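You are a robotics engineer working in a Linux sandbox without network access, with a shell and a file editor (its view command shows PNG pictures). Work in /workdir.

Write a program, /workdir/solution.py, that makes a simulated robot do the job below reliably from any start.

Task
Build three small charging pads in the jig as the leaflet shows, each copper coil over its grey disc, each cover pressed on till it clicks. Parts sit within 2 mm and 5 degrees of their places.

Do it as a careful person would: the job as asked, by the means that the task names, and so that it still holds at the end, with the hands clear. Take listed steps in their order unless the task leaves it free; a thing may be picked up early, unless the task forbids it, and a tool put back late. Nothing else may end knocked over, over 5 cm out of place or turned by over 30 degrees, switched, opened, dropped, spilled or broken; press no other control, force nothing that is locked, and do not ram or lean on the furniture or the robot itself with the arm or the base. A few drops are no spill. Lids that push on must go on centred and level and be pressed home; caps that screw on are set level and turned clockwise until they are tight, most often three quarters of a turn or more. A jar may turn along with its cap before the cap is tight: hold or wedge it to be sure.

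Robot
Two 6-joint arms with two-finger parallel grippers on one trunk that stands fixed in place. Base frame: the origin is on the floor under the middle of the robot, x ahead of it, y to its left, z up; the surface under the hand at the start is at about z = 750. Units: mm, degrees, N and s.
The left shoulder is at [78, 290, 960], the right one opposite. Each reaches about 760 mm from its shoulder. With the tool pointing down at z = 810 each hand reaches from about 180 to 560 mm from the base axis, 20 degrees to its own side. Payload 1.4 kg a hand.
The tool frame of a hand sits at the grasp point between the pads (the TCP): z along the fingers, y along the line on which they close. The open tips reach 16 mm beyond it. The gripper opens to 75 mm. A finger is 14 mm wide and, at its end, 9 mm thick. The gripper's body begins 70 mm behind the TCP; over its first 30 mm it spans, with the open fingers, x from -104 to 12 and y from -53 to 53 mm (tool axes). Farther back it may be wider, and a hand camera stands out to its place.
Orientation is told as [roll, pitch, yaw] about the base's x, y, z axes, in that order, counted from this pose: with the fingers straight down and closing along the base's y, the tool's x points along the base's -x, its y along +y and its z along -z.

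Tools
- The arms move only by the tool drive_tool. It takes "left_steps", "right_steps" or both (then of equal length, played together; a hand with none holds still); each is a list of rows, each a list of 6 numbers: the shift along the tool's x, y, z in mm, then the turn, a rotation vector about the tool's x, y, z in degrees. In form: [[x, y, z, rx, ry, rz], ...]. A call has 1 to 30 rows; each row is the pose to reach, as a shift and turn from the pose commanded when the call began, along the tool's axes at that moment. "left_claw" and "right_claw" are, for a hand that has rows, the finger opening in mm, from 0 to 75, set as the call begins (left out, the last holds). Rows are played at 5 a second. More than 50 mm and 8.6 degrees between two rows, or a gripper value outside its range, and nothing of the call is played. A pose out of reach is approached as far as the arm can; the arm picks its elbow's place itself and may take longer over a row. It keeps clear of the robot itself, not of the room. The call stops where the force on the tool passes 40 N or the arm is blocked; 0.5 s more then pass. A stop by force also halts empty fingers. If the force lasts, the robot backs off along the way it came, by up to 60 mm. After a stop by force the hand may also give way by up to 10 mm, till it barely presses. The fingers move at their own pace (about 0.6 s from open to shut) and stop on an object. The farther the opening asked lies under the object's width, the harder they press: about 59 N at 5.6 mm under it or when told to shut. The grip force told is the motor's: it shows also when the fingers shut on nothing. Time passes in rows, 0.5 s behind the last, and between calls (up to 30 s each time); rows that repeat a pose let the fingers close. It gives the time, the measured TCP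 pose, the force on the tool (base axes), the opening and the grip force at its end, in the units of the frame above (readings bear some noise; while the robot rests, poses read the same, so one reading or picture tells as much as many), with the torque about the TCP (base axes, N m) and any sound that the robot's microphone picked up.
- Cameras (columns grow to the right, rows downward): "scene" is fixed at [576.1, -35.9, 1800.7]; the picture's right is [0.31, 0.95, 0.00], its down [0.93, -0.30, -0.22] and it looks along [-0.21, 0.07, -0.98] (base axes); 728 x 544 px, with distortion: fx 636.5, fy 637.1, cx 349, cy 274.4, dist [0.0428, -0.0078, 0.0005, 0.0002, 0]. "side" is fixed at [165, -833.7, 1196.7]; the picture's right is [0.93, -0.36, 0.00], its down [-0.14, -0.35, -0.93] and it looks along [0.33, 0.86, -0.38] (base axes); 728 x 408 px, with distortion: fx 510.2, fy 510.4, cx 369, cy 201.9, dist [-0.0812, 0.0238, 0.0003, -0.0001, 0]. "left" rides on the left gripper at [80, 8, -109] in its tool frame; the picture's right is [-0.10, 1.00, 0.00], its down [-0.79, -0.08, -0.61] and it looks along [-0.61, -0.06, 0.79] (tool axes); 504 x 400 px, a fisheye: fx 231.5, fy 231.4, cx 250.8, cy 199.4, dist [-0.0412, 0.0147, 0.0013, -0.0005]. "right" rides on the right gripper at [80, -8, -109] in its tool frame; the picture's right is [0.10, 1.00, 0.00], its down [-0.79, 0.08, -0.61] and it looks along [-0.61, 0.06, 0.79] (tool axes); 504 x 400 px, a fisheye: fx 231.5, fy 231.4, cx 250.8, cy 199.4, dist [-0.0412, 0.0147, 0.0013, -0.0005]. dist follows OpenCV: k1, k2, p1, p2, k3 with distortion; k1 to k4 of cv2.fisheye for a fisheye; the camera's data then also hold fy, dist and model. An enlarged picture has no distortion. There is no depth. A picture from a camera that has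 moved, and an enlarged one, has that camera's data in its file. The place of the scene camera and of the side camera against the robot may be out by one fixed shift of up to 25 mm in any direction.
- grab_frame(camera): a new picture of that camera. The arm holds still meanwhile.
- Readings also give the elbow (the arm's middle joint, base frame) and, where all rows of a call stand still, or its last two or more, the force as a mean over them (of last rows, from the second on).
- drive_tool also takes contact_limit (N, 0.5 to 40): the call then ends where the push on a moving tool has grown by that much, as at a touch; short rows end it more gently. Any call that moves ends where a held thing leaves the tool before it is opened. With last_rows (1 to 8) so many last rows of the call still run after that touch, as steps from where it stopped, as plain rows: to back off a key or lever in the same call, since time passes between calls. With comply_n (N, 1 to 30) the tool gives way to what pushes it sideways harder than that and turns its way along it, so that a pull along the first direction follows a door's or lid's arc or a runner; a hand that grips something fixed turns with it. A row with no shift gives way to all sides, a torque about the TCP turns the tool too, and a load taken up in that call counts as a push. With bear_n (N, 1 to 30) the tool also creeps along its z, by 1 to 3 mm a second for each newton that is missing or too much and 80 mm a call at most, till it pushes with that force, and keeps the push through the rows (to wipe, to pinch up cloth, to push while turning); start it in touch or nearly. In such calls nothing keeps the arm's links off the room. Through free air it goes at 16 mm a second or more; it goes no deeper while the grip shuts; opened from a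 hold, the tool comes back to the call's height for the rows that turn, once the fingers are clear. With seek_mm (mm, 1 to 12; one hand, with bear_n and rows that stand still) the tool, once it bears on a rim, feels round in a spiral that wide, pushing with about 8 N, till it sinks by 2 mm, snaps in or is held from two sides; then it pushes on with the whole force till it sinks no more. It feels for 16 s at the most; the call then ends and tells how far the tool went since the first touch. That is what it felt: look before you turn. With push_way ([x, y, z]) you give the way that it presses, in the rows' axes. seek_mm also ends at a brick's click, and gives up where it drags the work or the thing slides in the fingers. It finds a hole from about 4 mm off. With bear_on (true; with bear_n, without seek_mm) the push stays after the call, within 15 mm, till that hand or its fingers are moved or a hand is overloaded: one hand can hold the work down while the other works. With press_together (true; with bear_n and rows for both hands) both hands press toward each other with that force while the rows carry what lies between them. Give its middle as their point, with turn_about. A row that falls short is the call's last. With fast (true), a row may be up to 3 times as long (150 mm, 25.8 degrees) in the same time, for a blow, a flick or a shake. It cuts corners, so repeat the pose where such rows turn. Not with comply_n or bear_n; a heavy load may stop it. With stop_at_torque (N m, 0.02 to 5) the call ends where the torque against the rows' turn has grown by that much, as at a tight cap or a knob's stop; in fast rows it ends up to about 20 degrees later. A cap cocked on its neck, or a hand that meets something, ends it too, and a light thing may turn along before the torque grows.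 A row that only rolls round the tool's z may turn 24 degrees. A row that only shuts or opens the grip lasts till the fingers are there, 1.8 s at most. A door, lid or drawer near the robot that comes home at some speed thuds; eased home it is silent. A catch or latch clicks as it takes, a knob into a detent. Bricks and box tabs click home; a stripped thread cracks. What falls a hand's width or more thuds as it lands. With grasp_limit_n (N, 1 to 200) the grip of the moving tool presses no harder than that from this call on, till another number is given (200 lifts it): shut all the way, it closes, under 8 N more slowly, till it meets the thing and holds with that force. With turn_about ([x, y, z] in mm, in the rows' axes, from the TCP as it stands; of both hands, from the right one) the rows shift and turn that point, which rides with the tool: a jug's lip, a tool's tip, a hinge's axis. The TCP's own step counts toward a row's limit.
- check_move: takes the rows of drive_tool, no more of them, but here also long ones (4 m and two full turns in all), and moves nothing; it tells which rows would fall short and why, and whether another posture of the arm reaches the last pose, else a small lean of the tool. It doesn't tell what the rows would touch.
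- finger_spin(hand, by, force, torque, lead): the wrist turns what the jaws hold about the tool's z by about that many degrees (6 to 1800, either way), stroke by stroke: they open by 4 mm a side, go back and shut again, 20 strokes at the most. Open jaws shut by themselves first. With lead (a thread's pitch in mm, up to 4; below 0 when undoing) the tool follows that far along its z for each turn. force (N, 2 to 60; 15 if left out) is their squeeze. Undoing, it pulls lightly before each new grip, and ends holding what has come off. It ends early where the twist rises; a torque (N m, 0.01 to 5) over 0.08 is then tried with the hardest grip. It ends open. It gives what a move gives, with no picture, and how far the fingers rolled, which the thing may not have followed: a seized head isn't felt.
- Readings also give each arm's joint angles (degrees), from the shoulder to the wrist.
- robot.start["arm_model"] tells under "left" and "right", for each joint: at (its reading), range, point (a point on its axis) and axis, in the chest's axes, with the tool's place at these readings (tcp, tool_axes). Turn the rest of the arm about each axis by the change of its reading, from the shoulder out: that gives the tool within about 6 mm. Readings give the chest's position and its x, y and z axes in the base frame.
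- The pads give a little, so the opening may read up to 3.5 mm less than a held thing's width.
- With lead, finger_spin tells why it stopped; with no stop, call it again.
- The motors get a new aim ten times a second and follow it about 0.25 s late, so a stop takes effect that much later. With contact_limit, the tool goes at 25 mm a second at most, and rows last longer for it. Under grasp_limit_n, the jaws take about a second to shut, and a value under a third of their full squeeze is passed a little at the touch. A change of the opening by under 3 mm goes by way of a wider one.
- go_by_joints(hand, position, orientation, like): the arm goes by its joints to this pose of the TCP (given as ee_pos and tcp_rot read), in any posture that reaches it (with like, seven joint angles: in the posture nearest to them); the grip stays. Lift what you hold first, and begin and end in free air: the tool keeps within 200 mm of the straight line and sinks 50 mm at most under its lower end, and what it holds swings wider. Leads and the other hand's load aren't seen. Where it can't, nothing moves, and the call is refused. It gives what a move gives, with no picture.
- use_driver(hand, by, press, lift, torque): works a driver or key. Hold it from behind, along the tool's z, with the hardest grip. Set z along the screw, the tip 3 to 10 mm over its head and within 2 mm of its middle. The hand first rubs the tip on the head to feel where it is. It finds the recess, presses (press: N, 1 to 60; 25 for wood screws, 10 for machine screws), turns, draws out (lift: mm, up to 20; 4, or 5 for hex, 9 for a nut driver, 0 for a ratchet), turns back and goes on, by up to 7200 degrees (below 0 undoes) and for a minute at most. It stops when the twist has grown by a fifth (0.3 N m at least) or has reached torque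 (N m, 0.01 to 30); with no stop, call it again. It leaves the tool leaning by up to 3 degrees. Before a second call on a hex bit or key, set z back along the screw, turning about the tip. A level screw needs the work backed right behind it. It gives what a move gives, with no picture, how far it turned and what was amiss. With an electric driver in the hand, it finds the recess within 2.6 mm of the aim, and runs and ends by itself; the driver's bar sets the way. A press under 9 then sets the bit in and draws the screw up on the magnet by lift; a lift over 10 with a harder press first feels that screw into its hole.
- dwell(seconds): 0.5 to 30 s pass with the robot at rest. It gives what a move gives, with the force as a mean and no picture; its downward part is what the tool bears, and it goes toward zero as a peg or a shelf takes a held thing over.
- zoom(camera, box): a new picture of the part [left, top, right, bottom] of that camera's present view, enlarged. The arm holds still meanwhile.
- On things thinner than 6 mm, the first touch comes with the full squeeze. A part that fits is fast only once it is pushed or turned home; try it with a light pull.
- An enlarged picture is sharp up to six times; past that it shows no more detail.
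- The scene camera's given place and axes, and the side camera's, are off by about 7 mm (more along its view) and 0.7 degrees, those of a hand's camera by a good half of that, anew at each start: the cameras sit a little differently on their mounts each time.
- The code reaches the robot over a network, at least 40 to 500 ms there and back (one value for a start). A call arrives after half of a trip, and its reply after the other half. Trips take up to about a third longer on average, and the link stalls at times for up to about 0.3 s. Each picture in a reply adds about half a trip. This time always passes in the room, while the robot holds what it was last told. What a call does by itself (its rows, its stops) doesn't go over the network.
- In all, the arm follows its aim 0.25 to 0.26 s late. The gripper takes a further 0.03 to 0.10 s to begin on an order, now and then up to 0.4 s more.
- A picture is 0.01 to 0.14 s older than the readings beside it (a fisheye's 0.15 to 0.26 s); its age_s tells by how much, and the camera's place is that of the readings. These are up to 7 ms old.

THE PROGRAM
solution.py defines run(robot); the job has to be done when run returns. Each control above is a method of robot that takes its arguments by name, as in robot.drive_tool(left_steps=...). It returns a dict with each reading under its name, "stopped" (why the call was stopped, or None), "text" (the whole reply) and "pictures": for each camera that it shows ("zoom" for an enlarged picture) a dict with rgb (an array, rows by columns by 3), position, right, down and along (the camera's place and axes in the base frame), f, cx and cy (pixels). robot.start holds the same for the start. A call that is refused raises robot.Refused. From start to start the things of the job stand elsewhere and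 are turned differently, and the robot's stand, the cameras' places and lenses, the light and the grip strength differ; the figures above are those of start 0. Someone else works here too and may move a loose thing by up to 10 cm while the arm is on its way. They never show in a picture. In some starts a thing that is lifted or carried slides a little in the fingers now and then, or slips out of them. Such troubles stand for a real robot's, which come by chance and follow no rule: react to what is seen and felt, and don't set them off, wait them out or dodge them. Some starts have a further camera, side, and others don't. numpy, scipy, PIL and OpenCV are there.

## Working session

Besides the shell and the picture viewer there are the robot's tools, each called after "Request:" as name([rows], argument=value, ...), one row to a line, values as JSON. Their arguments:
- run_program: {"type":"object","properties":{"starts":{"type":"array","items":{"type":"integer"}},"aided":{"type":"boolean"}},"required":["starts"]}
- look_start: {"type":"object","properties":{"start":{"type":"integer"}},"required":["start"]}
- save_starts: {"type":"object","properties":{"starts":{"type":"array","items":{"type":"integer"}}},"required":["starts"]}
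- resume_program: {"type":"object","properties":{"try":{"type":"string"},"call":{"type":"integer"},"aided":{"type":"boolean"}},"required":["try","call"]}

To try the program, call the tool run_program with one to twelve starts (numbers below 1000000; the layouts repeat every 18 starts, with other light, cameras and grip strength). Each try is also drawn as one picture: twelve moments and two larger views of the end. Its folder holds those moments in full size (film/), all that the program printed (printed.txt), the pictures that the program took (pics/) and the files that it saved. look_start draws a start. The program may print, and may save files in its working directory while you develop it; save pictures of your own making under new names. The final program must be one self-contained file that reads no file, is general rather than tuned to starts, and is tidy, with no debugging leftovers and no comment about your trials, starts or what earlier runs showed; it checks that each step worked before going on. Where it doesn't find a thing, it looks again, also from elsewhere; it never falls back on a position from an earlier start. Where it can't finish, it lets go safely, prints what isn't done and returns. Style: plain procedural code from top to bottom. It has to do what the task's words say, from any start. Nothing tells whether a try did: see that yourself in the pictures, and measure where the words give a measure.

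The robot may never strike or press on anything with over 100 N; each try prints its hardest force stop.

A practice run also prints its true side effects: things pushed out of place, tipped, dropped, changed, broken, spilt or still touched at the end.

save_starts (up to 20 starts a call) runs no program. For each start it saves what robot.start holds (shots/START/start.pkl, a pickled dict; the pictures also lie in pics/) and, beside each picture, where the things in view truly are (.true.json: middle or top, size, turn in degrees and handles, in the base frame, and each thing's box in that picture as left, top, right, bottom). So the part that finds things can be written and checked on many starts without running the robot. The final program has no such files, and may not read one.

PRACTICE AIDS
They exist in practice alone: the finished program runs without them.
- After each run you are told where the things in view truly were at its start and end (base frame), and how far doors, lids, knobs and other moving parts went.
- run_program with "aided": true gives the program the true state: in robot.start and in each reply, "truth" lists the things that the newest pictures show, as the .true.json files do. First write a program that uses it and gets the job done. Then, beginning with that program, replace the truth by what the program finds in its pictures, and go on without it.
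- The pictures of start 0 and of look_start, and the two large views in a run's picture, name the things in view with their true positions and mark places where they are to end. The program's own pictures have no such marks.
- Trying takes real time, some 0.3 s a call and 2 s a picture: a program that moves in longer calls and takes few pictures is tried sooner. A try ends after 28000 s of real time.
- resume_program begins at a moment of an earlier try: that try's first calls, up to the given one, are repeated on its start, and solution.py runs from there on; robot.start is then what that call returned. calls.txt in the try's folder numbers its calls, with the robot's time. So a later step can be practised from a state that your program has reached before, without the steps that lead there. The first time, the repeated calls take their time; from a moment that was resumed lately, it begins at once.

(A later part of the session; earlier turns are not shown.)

```bash
cd /workdir; ls; ls runs | tail -40; ls dev; wc -l dev/p*.py solution.py
```

```text
a.png
b.png
c.png
dev
m0.png
m1.png
mont.py
pics
runs
shots
solution.py
start0
sum.py
002_start8
003_start0
004_start0
005_start0
005_start4
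005_start6
006_start0
007_start0
007_start4
008_start4
009_start4
010_start4
011_start4
012_start4
013_start4
014_start4
015_start4
016_start4
017_start4
018_start0
018_start6
018_start9
019_start1
019_start13
019_start14
019_start3
019_start6
019_start7
020_start0
020_start13
020_start16
020_start2
020_start3
020_start9
an1.py
an2.py
an3.py
an4.py
an5.py
base.py
big.py
build.sh
bund.py
cal.json
cal.py
dbg.py
ed.py
eng.py
g1.py
g2.py
g3.py
g4.py
g5.py
geo.py
kin.py
lg.sh
p1_geo.py
p2_vis.py
p3_arm.py
p3_old.txt
p4_job.py
p4_old.txt
plot.py
rect.py
show.py
t_far.py
t_grip.py
t_held.py
t_plan.py
t_show.py
t_survey.py
t_ver.py
top.pkl
x1.py
   268 dev/p1_geo.py
   361 dev/p2_vis.py
   446 dev/p3_arm.py
   474 dev/p4_job.py
    10 dev/plot.py
  1549 solution.py
  3108 total
```

```bash
cd /workdir; cat dev/p4_job.py
```

```text
# ---------------------------------------------------------------- choosing a grip
# A hold tells where the pads meet a part (x, z), how wide it is there, and how high the fingertips end (and the
# upper one at most, where the hand leans sideways). A seat is a body and the place on it where a part is to lie.

HOLDS = {
    'shell': dict(x=0, z=1.2, width=56, tips=-4.5, upper=0),
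    'disc': dict(x=0, z=1, width=45, tips=-2.4, upper=0),
    'coil': dict(x=0, z=0.9, width=40, tips=-1.9, upper=0),
    'board': dict(x=0, z=0.8, width=44, tips=-2.2, upper=0),
    'cover': dict(x=0, z=5.5, width=56, tips=1.5, upper=5.5),
}
POST_HOLD = dict(x=POST_X, z=7, width=8.7, tips=FLOOR, upper=9)
GRIP_FORCE, OPENING = 22, 14
# How far above its seat a part first meets what guides it, and the height at which it must be centred on it.
ENTRY = {'shell': (4.7, 2.7), 'disc': (6.0, 4.5), 'coil': (4.0, 2.6), 'board': (5.4, 4.0), 'cover': (2.4, 1.0)}
# Points on the end of a finger, and the far corners of the gripper's body.
FINGER_END = np.array([(x, y, z) for z, back, thick in ((17.2, -5, 2.5), (12, -8, 3.3), (4, -14, 4.8), (-10, -24, 7.5))
                       for x in np.linspace(back, 7, 4) for y in (0, thick)])
KNUCKLES = [(-104, -53, -70), (-104, 53, -70)]


def place(seat):
    return seat[0]['T'] @ seat[1]


def seat_of(cell, kind, k):
    if kind == 'shell':
        return cell['jig'], flat(0, NESTS[k], 0.1)
    x, z = dict(disc=(POST_X, FLOOR), coil=(POST_X, FLOOR + 2), board=(PINS_X, FLOOR), cover=(0, 2.3))[kind]
    return cell['pads'][k]['shell'], flat(x, 0, z)


def free_seats(cell, part):
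    """Where else the part can rest: the empty places of its tray and, for a shell, the empty nests."""
    seats = [(part['tray'], slot) for kind, slot in part['tray']['slots'] if kind == part['kind']]
    seats += [seat_of(cell, 'shell', k) for k in range(3) if part['kind'] == 'shell']
    free = apart_from_others(cell, part)
    return [seat for seat in seats if free(place(seat))]


def grip_pose(hold, pitch, skew, roll):
    """The tool's pose in the part's frame, leaning forward by pitch and sideways by roll, and turned by skew."""
    R = turn((0, 0, skew)) @ turn((roll, 0, 0)) @ turn((0, -pitch, 0)) @ POINTING_DOWN
    pad = np.array([1 + np.clip(pitch / 4, -3, 3), 0, 0])
    tips = min(hold['tips'], hold['upper'] - abs(R[2, 1]) * hold['width'] / 2)
    pad[2] = (hold['z'] + ((FINGERTIP - pad) @ R[2]).min() - tips) / R[2, 2]
    return pose(np.array([hold['x'], 0, hold['z']]) - R @ pad, R)


def is_stray(part):
    """Whether the part lies off any seat, so that its height and tilt are open."""
    return bool(part['sigma'][2] > 0)


def like_turns(arm, kind, T, most):
    """Turns of a part at T that make no difference to it; a round one is turned to suit the arm."""
    if kind in ROUND:
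        way = T[:2, 3] - arm['points'][0, :2]
        outward = np.degrees(np.arctan2(way[1], way[0]))
        return [flat(0, 0, 0, np.clip(outward, -limit, limit) - yaw_of(T)) for limit in most]
    return [np.eye(4)] + [flat(0, 0, 0, 180)] * (kind == 'cover')


def has_room(cell, T):
    """Whether the hand at T is clear of the robot's trunk and of the leaflet behind the peg board."""
    back = apply(T, (60, 0, -150))
    x, y, z = apply(inv(cell['peg board']['T']) @ T, KNUCKLES).T
    return T[2, 2] < -0.79 and (back[0] > 200 or abs(back[1]) > 280) and ((x < 84 + 0.58 * z) | (np.abs(y) > 235)).all()


def reaches(cell, arm, T):
    if np.linalg.norm(apply(T, (-45, 0, -240))[:2] - arm['points'][0, :2]) > 570 or not has_room(cell, T):
        return False
    q, short = posture(arm, raised(T, 12))
    return short < 0.5 and q[2] > LEAST_ELBOW + 6


def blocked(cell, part, T, width):
    """How far the fingers at T would have to rise to close on the part without meeting anything else."""
    P = apply(T, np.vstack([(FINGER_END + (0, w / 2, 0)) * (1, s, 1) for s in (1, -1) for w in width + np.linspace(0, OPENING, 3)]))
    rise = TABLE - P[:, 2].min()
    for b in cell['bodies']:
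        if b is not part and not b.get('lost') and ('slots' in b or np.linalg.norm((b['T'] - T)[:2, 3]) < 100):
            Q = apply(inv(b['T']), P)
            for planes in b['model']['bulk']:
                over = (Q[:, :2] @ planes[:-2, :2].T < planes[:-2, 3] + planes[:-2, 2] * planes[-2, 3]).all(1)
                rise = max([rise, *(planes[-1, 3] - Q[over, 2])])
    return rise


def plan(cell, part, target=None, askew=False):
    """The easiest grip with which one arm both takes the part and reaches the pose target, or None.

    askew allows grips that reach farther but only do for carrying.
    """
    kind, stray = part['kind'], is_stray(part)
    grips = [(HOLDS[kind], (pitch, 0, 0)) for pitch in range(-10 if stray else 0, 36, 5)]
    if askew and kind == 'shell':
        grips += [(POST_HOLD, (pitch, skew, 0)) for pitch in range(0, 31, 5) for skew in (90, -90) + (0, 180) * stray]
    if askew and kind == 'cover':
        grips += [(HOLDS[kind], (pitch, a * 1.2 * k, b * k))
                  for k in range(1, 18) for pitch in (0, -12, 20) for a in (1, -1) for b in (1, -1)]
    options = []
    for hold, lean in grips:
        G = grip_pose(hold, *lean)
        for arm in cell['arms']:
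            turns = like_turns(arm, kind, part['T'], [35])
            if stray and kind in ROUND:
                turns = [flat(0, 0, 0, yaw - yaw_of(part['T'])) for yaw in range(-105, 106, 15)]
            for S in turns:
                T = part['T'] @ S @ G
                cost = abs(lean[0]) + 3 * abs(lean[2]) + 15 * (hold is POST_HOLD)
                cost += np.linalg.norm(T[:2, 3] - arm['points'][0, :2]) / 100
                if stray and has_room(cell, T):
                    rise = blocked(cell, part, raised(T, max(0.3, -hold['tips'])), hold['width'])
                    cost += 12 * max(0, rise - 0.7) + 0.5 * tilt_of(T @ pose(R=POINTING_DOWN)) + abs(tool_angles(T)[2]) / 30
                options.append(dict(cost=cost, arm=arm, hold=hold, lean=lean, G=G, turn=S, seat_turn=np.eye(4)))
    for way in sorted(options, key=lambda o: o['cost']):
        if reaches(cell, way['arm'], part['T'] @ way['turn'] @ way['G']):
            if target is None:
                return way
            for S in like_turns(way['arm'], kind, target, [0, 30]):
                if reaches(cell, way['arm'], target @ S @ way['G']):
                    return dict(way, seat_turn=S)
    return None


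# ---------------------------------------------------------------- taking and setting down

def servo(cell, arm, goal, tolerance, hover=0, tries=8):
    """Moves and looks till the hand is within tolerance of goal(), as miss counts it."""
    held = arm['holds']
    for attempt in range(tries + 1):
        error = miss(arm, arm['q'], goal(), hover)
        print('  servo', error)  #D
        if (np.abs(error) < np.array(tolerance) * (1 + 0.1 * attempt)).all():
            return True
        if attempt == tries or not adjust(cell, arm, goal(), tolerance, hover) or not look(cell, arm) or arm['holds'] is not held:
            return False


def draw_up(cell, arm):
    move(cell, arm, raised(hand_pose(arm), 25), step=5)


def let_go(cell, arm):
    """Opens the fingers a little and draws the hand up."""
    if arm['holds']:
        arm['holds']['T'], arm['holds'] = hand_pose(arm) @ arm['grip'], None
    follow(cell, arm, [arm['q']])
    set_claw(cell, arm, arm['width'] + 7)
    draw_up(cell, arm)


def pick(cell, part, way):
    """Takes the part and lifts it clear; tells whether it is in the fingers."""
    arm, hold, stray = way['arm'], way['hold'], is_stray(part)
    part['T'] = part['T'] @ way['turn']

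    def goal(height=0):
        return raised(part['T'] @ way['G'], height)

    def in_sight():
        return part['match'] > 0.28

    opening = hold['width'] + OPENING + abs(way['lean'][2]) / 4
    travel(cell, arm, goal(55), opening)
    if not (look(cell, arm, 4, (part, (3, 3, stray, 2 * stray, 2 * stray, 3)), close=False) and in_sight()):
        part['lost'] = True
        return False
    feel = stray and hold['tips'] < 0 or hold is POST_HOLD
    hover = feel * (1.5 + max(0, -hold['tips']))
    if not (move(cell, arm, goal(16), step=12) and look(cell, arm, 1.5) and in_sight()
            and servo(cell, arm, lambda: goal(16), (4, 3, 5, 3, 3, 4)) and in_sight()
            and servo(cell, arm, lambda: goal(hover), (1.5, 1.0, 0.7 + 0.5 * feel, 0.8, 2, 2)) and in_sight()):
        draw_up(cell, arm)
        jump(cell, arm, arm['q'])
        return False
    if feel:
        backed = hold is POST_HOLD or blocked(cell, part, goal(), hold['width']) > -hold['tips'] - 1.5
        print('  feel', backed)  #D
        move(cell, arm, goal(-3 * backed), push=True)
    set_claw(cell, arm, 0, grasp_limit_n=GRIP_FORCE)
    print('  closed', arm['width'])  #D
    if not -4 < arm['width'] - hold['width'] < 2 + abs(way['lean'][2]) / 2:
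        set_claw(cell, arm, opening)
        draw_up(cell, arm)
        return False
    grip = inv(hand_pose(arm)) @ part['T']
    grip[1, 3] -= apply(grip, (hold['x'], 0, hold['z']))[1]
    arm.update({'holds': part, 'grip': grip, 'grip match': 1.0, 'slip width': hold['width'] - 5.5})
    part['stocked'] = False
    draw_up(cell, arm)
    if arm['holds']:
        look(cell, arm, 1.5)
    print('  grip vs plan', gap(inv(way['G']), arm['grip']), 'width', arm['width'], 'tips %.2f' % tip_depth(arm))  #D
    return arm['holds'] is part


def tip_depth(arm):
    """How far the fingertips reach below the part in the hand."""
    tips = [FINGERTIP + (0, s * arm['width'] / 2, 0) for s in (1, -1)]
    return -apply(inv(arm['grip']), np.vstack(tips))[:, 2].min()


def seat_grip(cell, arm, target, G):
    """The tool's pose that sets the held part on the pose target, as level as the arm's reach allows."""
    for share in np.linspace(0, 1, 6):
        slant = share * turn_vector(G[:3, :3] @ arm['grip'][:3, :3])
        T = target @ pose(R=turn(slant)) @ inv(arm['grip'])
        if has_room(cell, T) and posture(arm, raised(T, 8))[1] < 1:
            break
    return T


def insert(cell, arm, target, G, slack):
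    """Carries the held part over target() and lowers it onto its guide; tells whether it has gone in.

    slack widens the tolerances for a place that has no guide.
    """
    kind = arm['holds']['kind']
    entry, mouth = ENTRY[kind]
    tolerance = np.minimum(np.array([0.55, 0.55, 1.5, 1.2, 1.5, 0.8]) * slack, 2)

    def goal(height=0):
        return raised(seat_grip(cell, arm, target(), G), height)

    def offset():
        return gap(target(), hand_pose(arm) @ arm['grip'])

    def seen(degrees=0):
        return arm['holds'] and look(cell, arm, degrees)

    if not (travel(cell, arm, goal(45)) and seen(4) and move(cell, arm, goal(entry + 10), step=12) and seen(1.5)):
        return False
    for attempt in range(6):
        centred = servo(cell, arm, lambda: goal(mouth), tolerance, entry + 3.5 - mouth)
        if not arm['holds']:
            return False
        lowest = 0 if kind in ('shell', 'cover') else max(0, tip_depth(arm))
        for depth in (2, 7) if centred else ():
            if depth == 2:
                swing(cell, arm, lowest - depth - offset()[2], push=True)
            else:
                adjust(cell, arm, goal(lowest - depth), tolerance, push=True)
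            if not seen():
                return False
            aside, height = np.hypot(*offset()[:2]) / slack, offset()[2]
            print('  down', depth, offset(), 'lowest %.2f' % lowest, arm['force'])  #D
            if aside < 1.4 and height < (0.7 if kind == 'cover' and slack == 1 else max(lowest + 0.8, mouth - 1, slack / 2)):
                return True
            if aside > 2.5:
                break
        if centred and aside < 1 and height < mouth + 0.5 * slack and attempt > 0:
            return True
        swing(cell, arm, entry + 3.5 - offset()[2])
        if not seen():
            return False
    return False


def carry(cell, part, seat, way):
    """Takes the part, sets it on the seat, lets go and looks how it lies."""
    arm, slack = way['arm'], 3 if seat[0] is part['tray'] else 1

    def target():
        return place(seat) @ way['seat_turn']

    print('==', part['kind'], part['T'][:3, 3], 'to', place(seat)[:2, 3], arm['name'], way['lean'], '%.0f' % way['cost'], cell['time'])  #D
    if not wake(cell, arm):
        return
    if pick(cell, part, way):
        TEST_DROP(cell, arm, target())  #D
        seated = any(arm['holds'] and insert(cell, arm, target, way['G'], slack) for _ in range(2))
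        if arm['holds'] and not seated:
            print('NOTE not seated')  #D
            travel(cell, arm, raised(seat_grip(cell, arm, target(), way['G']), 20))
            move(cell, arm, seat_grip(cell, arm, target(), way['G']), step=3, push=True)
        if arm['holds']:
            let_go(cell, arm)
    if not part.get('lost'):
        inspect(cell, arm, part, 10)


def TEST_DROP(cell, arm, target):  #D
    part = arm['holds']  #D
    rng = cell.setdefault('rng', np.random.default_rng(int(abs(cell['jig']['T'][0, 3]) * 1000)))  #D
    if not part.get('dropped') and rng.random() < DROP_CHANCE * (cell['jig']['T'][0, 3] < 375):  #D
        part['dropped'], here = True, hand_pose(arm)  #D
        d = gap(here, raised(target @ inv(arm['grip']), 45)) * rng.uniform(0.15, 1)  #D
        T = nudged(here, d); T[2, 3] = RESTING + 60  #D
        travel(cell, arm, T)  #D
        if arm['holds']:  #D
            part.update(T=hand_pose(arm) @ arm['grip'], lost=True)  #D
            arm['holds'] = None  #D
            set_claw(cell, arm, arm['width'] + 12)  #D
            print('NOTE test drop', part['T'][:3, 3])  #D
DROP_CHANCE = 0.4  #D


def lies_on(part, seat, slack=1):
    """Whether the part, as last inspected, lies flat on the seat; the map then takes it to be there."""
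    T = place(seat)
    d, tilt = gap(T, part['T']), tilt_of(part['T'])
    twist = 0 if part['kind'] in ROUND else (d[5] + 90) % 180 - 90 if part['kind'] == 'cover' else d[5]
    print('  placed', d, 'tilt %.1f' % tilt) if np.hypot(d[0], d[1]) < 15 else 0  #D
    if (d[2] + 0.3 * tilt > 2.6 or d[2] < -4 or tilt > 5.5
            or np.hypot(d[0], d[1]) > 1.6 * slack + max(0, -d[2]) or abs(twist) > 4 * slack):
        return False
    x, y = T[:2, 3] + d[:2] * (part['kind'] != 'disc')
    part.update(T=flat(x, y, T[2, 3], yaw_of(part['T'])), sigma=np.array([0.5, 0.5, 0, 0, 0, 0.4]) * slack)
    return True


def press_cover(cell, k, cover):
    """Presses the middle of a cover with shut fingers till it clicks."""
    def goal(height):
        return place(seat_of(cell, 'cover', k)) @ pose((1, 0, 28 + height), POINTING_DOWN)

    arm, before = cell['arms'][int(goal(0)[1, 3] < 0)], cell['snaps']
    if wake(cell, arm):
        travel(cell, arm, goal(35), 0)
        look(cell, arm, 4, close=False)
        move(cell, arm, goal(12))
        for force in (12, 28):
            if cell['snaps'] == before and look(cell, arm, 2) and servo(cell, arm, lambda: goal(6), (1.5, 1.5, 2, 2, 2, 6)):
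                move(cell, arm, goal(-1), step=3, push=True)
                play(cell, arm, [arm['aim']] * 12, bear_n=force)
                print('  pressed', force, arm['force'])  #D
                play(cell, arm, [raised(arm['aim'], 15 + force)])
                jump(cell, arm, joints_for(arm, goal(18), arm['q']))
        travel(cell, arm, goal(18), 70)
        inspect(cell, arm, cover, 5)


# ---------------------------------------------------------------- the job

def find_again(cell, part):
    """Looks for a part that is not where it was: in the scene camera first, then with a hand from close by."""
    for arm in cell['arms']:
        park(cell, arm)
    top, C = overhead(cell['robot']), cell['scene']
    pickle.dump((dict(top), part['kind'], part['T'], {k: v for k, v in cell.items() if k not in ('robot', 'arms')}), open('lost%d.pkl' % cell['time'], 'wb'))  #D
    for tray in cell['bodies']:
        if 'slots' in tray and tray is not cell['jig']:
            follow_tray(top, C, tray, cell['bodies'])
    last = part['T'] = flat(*part['T'][:2, 3], RESTING, yaw_of(part['T']))
    print('NOTE lost', part['kind'], last[:3, 3])  #D
    for T in from_above(top, C, part, apart_from_others(cell, part)) + [last]:
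        level = flat(*T[:2, 3], RESTING, yaw_of(T))
        part.update(T=level, sigma=np.array(PART_SIGMA))
        way = plan(cell, part, askew=True)
        if way and wake(cell, way['arm']):
            travel(cell, way['arm'], raised(level @ way['turn'] @ way['G'], 40), 70)
            starts = [raised(S, z - S[2, 3]) for S in [T] + tilted(level, [12, 25]) for z in (753, 764, 775)]
            if inspect(cell, way['arm'], part, 45 if T is last else 12, starts):
                print('NOTE found', part['T'][:3, 3], 'yaw %.0f tilt %.0f' % (yaw_of(part['T']), tilt_of(part['T'])))  #D
                return True
    return False


def detour(cell, part, seat, cost):
    """A free seat by way of which the part gets to its own more easily than at this cost, and the grip to get there."""
    options = []
    for stop in free_seats(cell, part) if part['kind'] in ('shell', 'cover') else ():
        T = place(stop)
        if all(np.linalg.norm((T - other)[:2, 3]) > 20 for other in part.get('stops', []) + [part['T'], place(seat)]):
            first = plan(cell, part, T, askew=stop[0] is part['tray'])
            second = first and plan(cell, dict(part, T=T, sigma=np.array(PART_SIGMA)), place(seat))
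            onward = second['cost'] if second else 200
            if first and max(first['cost'], onward) < cost - 3:
                options.append((first['cost'] + onward, stop, first))
    return min(options, key=lambda o: o[0])[1:] if options else None


def fit_part(cell, part, k):
    """Puts a part in its place in pad k, taking it up anew where it doesn't lie flat; tells whether it does."""
    seat, snaps = seat_of(cell, part['kind'], k), cell['snaps']
    for _ in range(12):
        if part['kind'] == 'cover' and not part.get('lost') and cell['snaps'] == snaps:
            d = gap(place(seat), part['T'])
            if np.hypot(d[0], d[1]) < 2 + max(0, -d[2]) and d[2] < 3.5:
                press_cover(cell, k, part)
        if part['kind'] == 'cover' and cell['snaps'] > snaps:
            part.update(T=place(seat), sigma=np.array([0.5, 0.5, 0, 0, 0, 0.4]), lost=False)
            return True
        if part.get('lost'):
            if not find_again(cell, part):
                return False
            continue
        if (part['kind'] != 'cover' or gap(place(seat), part['T'])[2] < 0.5) and lies_on(part, seat):
            return True
        if is_stray(part):
            any(lies_on(part, other, 3 if other[0] is part['tray'] else 1) for other in free_seats(cell, part))
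        way = plan(cell, part, place(seat))
        other = detour(cell, part, seat, way['cost'] if way else 999) if not way or way['cost'] > 33 else None
        if other:
            carry(cell, part, *other)
            part['stops'] = part.get('stops', []) + [part['T']]
        elif way:
            carry(cell, part, seat, way)
        else:
            return False
    return False


def next_pair(cell, parts, nests):
    """The part to fit next and its nest: of the best way to share the parts out, the hardest pair within reach.

    That leaves free places for the detours that a far nest or a far part needs.
    """
    ways = [[plan(cell, part, place(seat_of(cell, part['kind'], k))) for k in nests] for part in parts]
    costs = np.array([[way['cost'] if way else 50.0 for way in row] for row in ways])
    far = (costs == 50).all(1)
    costs[far] += costs.min(0)
    columns = range(len(nests))
    order = min(itertools.permutations(range(len(parts)), len(nests)), key=lambda o: (costs[o, columns] ** 2).sum())
    k = max(columns, key=lambda j: costs[order[j], j] * (not far[order[j]]))
    return order[k], nests[k]


def CHECKPOINT(cell):  #D
    pickle.dump({k: v for k, v in cell.items() if k != 'robot'} | dict(arms=[{k: v for k, v in a.items() if k != 'view'} for a in cell['arms']]), open('cp_%d.pkl' % cell['time'], 'wb'))  #D
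    print('CHECKPOINT', cell['time'])  #D


def build(cell):
    """Goes through the leaflet's steps, each for all three pads."""
    for step, kind in enumerate(HOLDS):
        parts = [b for b in cell['bodies'] if b['kind'] == kind]
        nests = [k for k, pad in enumerate(cell['pads']) if len(pad) == step]
        while nests:
            i, k = next_pair(cell, parts, nests)
            part = parts.pop(i)
            nests.remove(k)
            if fit_part(cell, part, k):
                cell['pads'][k][kind] = part
            else: print('FAIL', kind, k)  #D
            CHECKPOINT(cell)  #D


def map_table(cell):
    """Surveys the table with the arms aside, and again with them elsewhere if a fixture is not seen."""
    for shift in ((0, 0, 0), (-70, 70, 40), (-60, -120, 60)):
        for arm in cell['arms']:
            jump(cell, arm, posture(arm, nudged(rest_pose(arm), np.r_[shift * np.array([1, arm['side'], 1]), 0, 0, 0]))[0])
            arm['parked'] = True
        cell['bodies'], cell['scene'] = survey(cell['robot'])
        if cell['bodies']:
            cell.update({b['kind']: b for b in cell['bodies'] if 'slots' in b})
            return True
    return False


def run(robot):
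    cell = dict(robot=robot, arms=[make_arm(robot.start, name) for name in ('left', 'right')], pads=[{}, {}, {}], snaps=0)
    cell['loud'] = True  #D
    take_readings(cell, robot.start)
    if not map_table(cell):
        print('Nothing is built: the jig or a tray of parts is not to be seen.')
        return
    try:
        build(cell)
    except robot.Refused as refusal:
        print('The robot refused a call:', refusal)
    for arm in cell['arms']:
        if arm['holds']:
            swing(cell, arm, RESTING - (hand_pose(arm) @ arm['grip'])[2, 3], push=True)
            let_go(cell, arm)
        park(cell, arm)
    for k, pad in enumerate(cell['pads']):
        missing = [kind for kind in HOLDS if kind not in pad]
        print(f'Pad {k + 1} is not done, it lacks: ' + ', '.join(missing) if missing else f'Pad {k + 1} is built.')
    say([len(pad) for pad in cell['pads']], cell['snaps'], cell['time'])  #D
```

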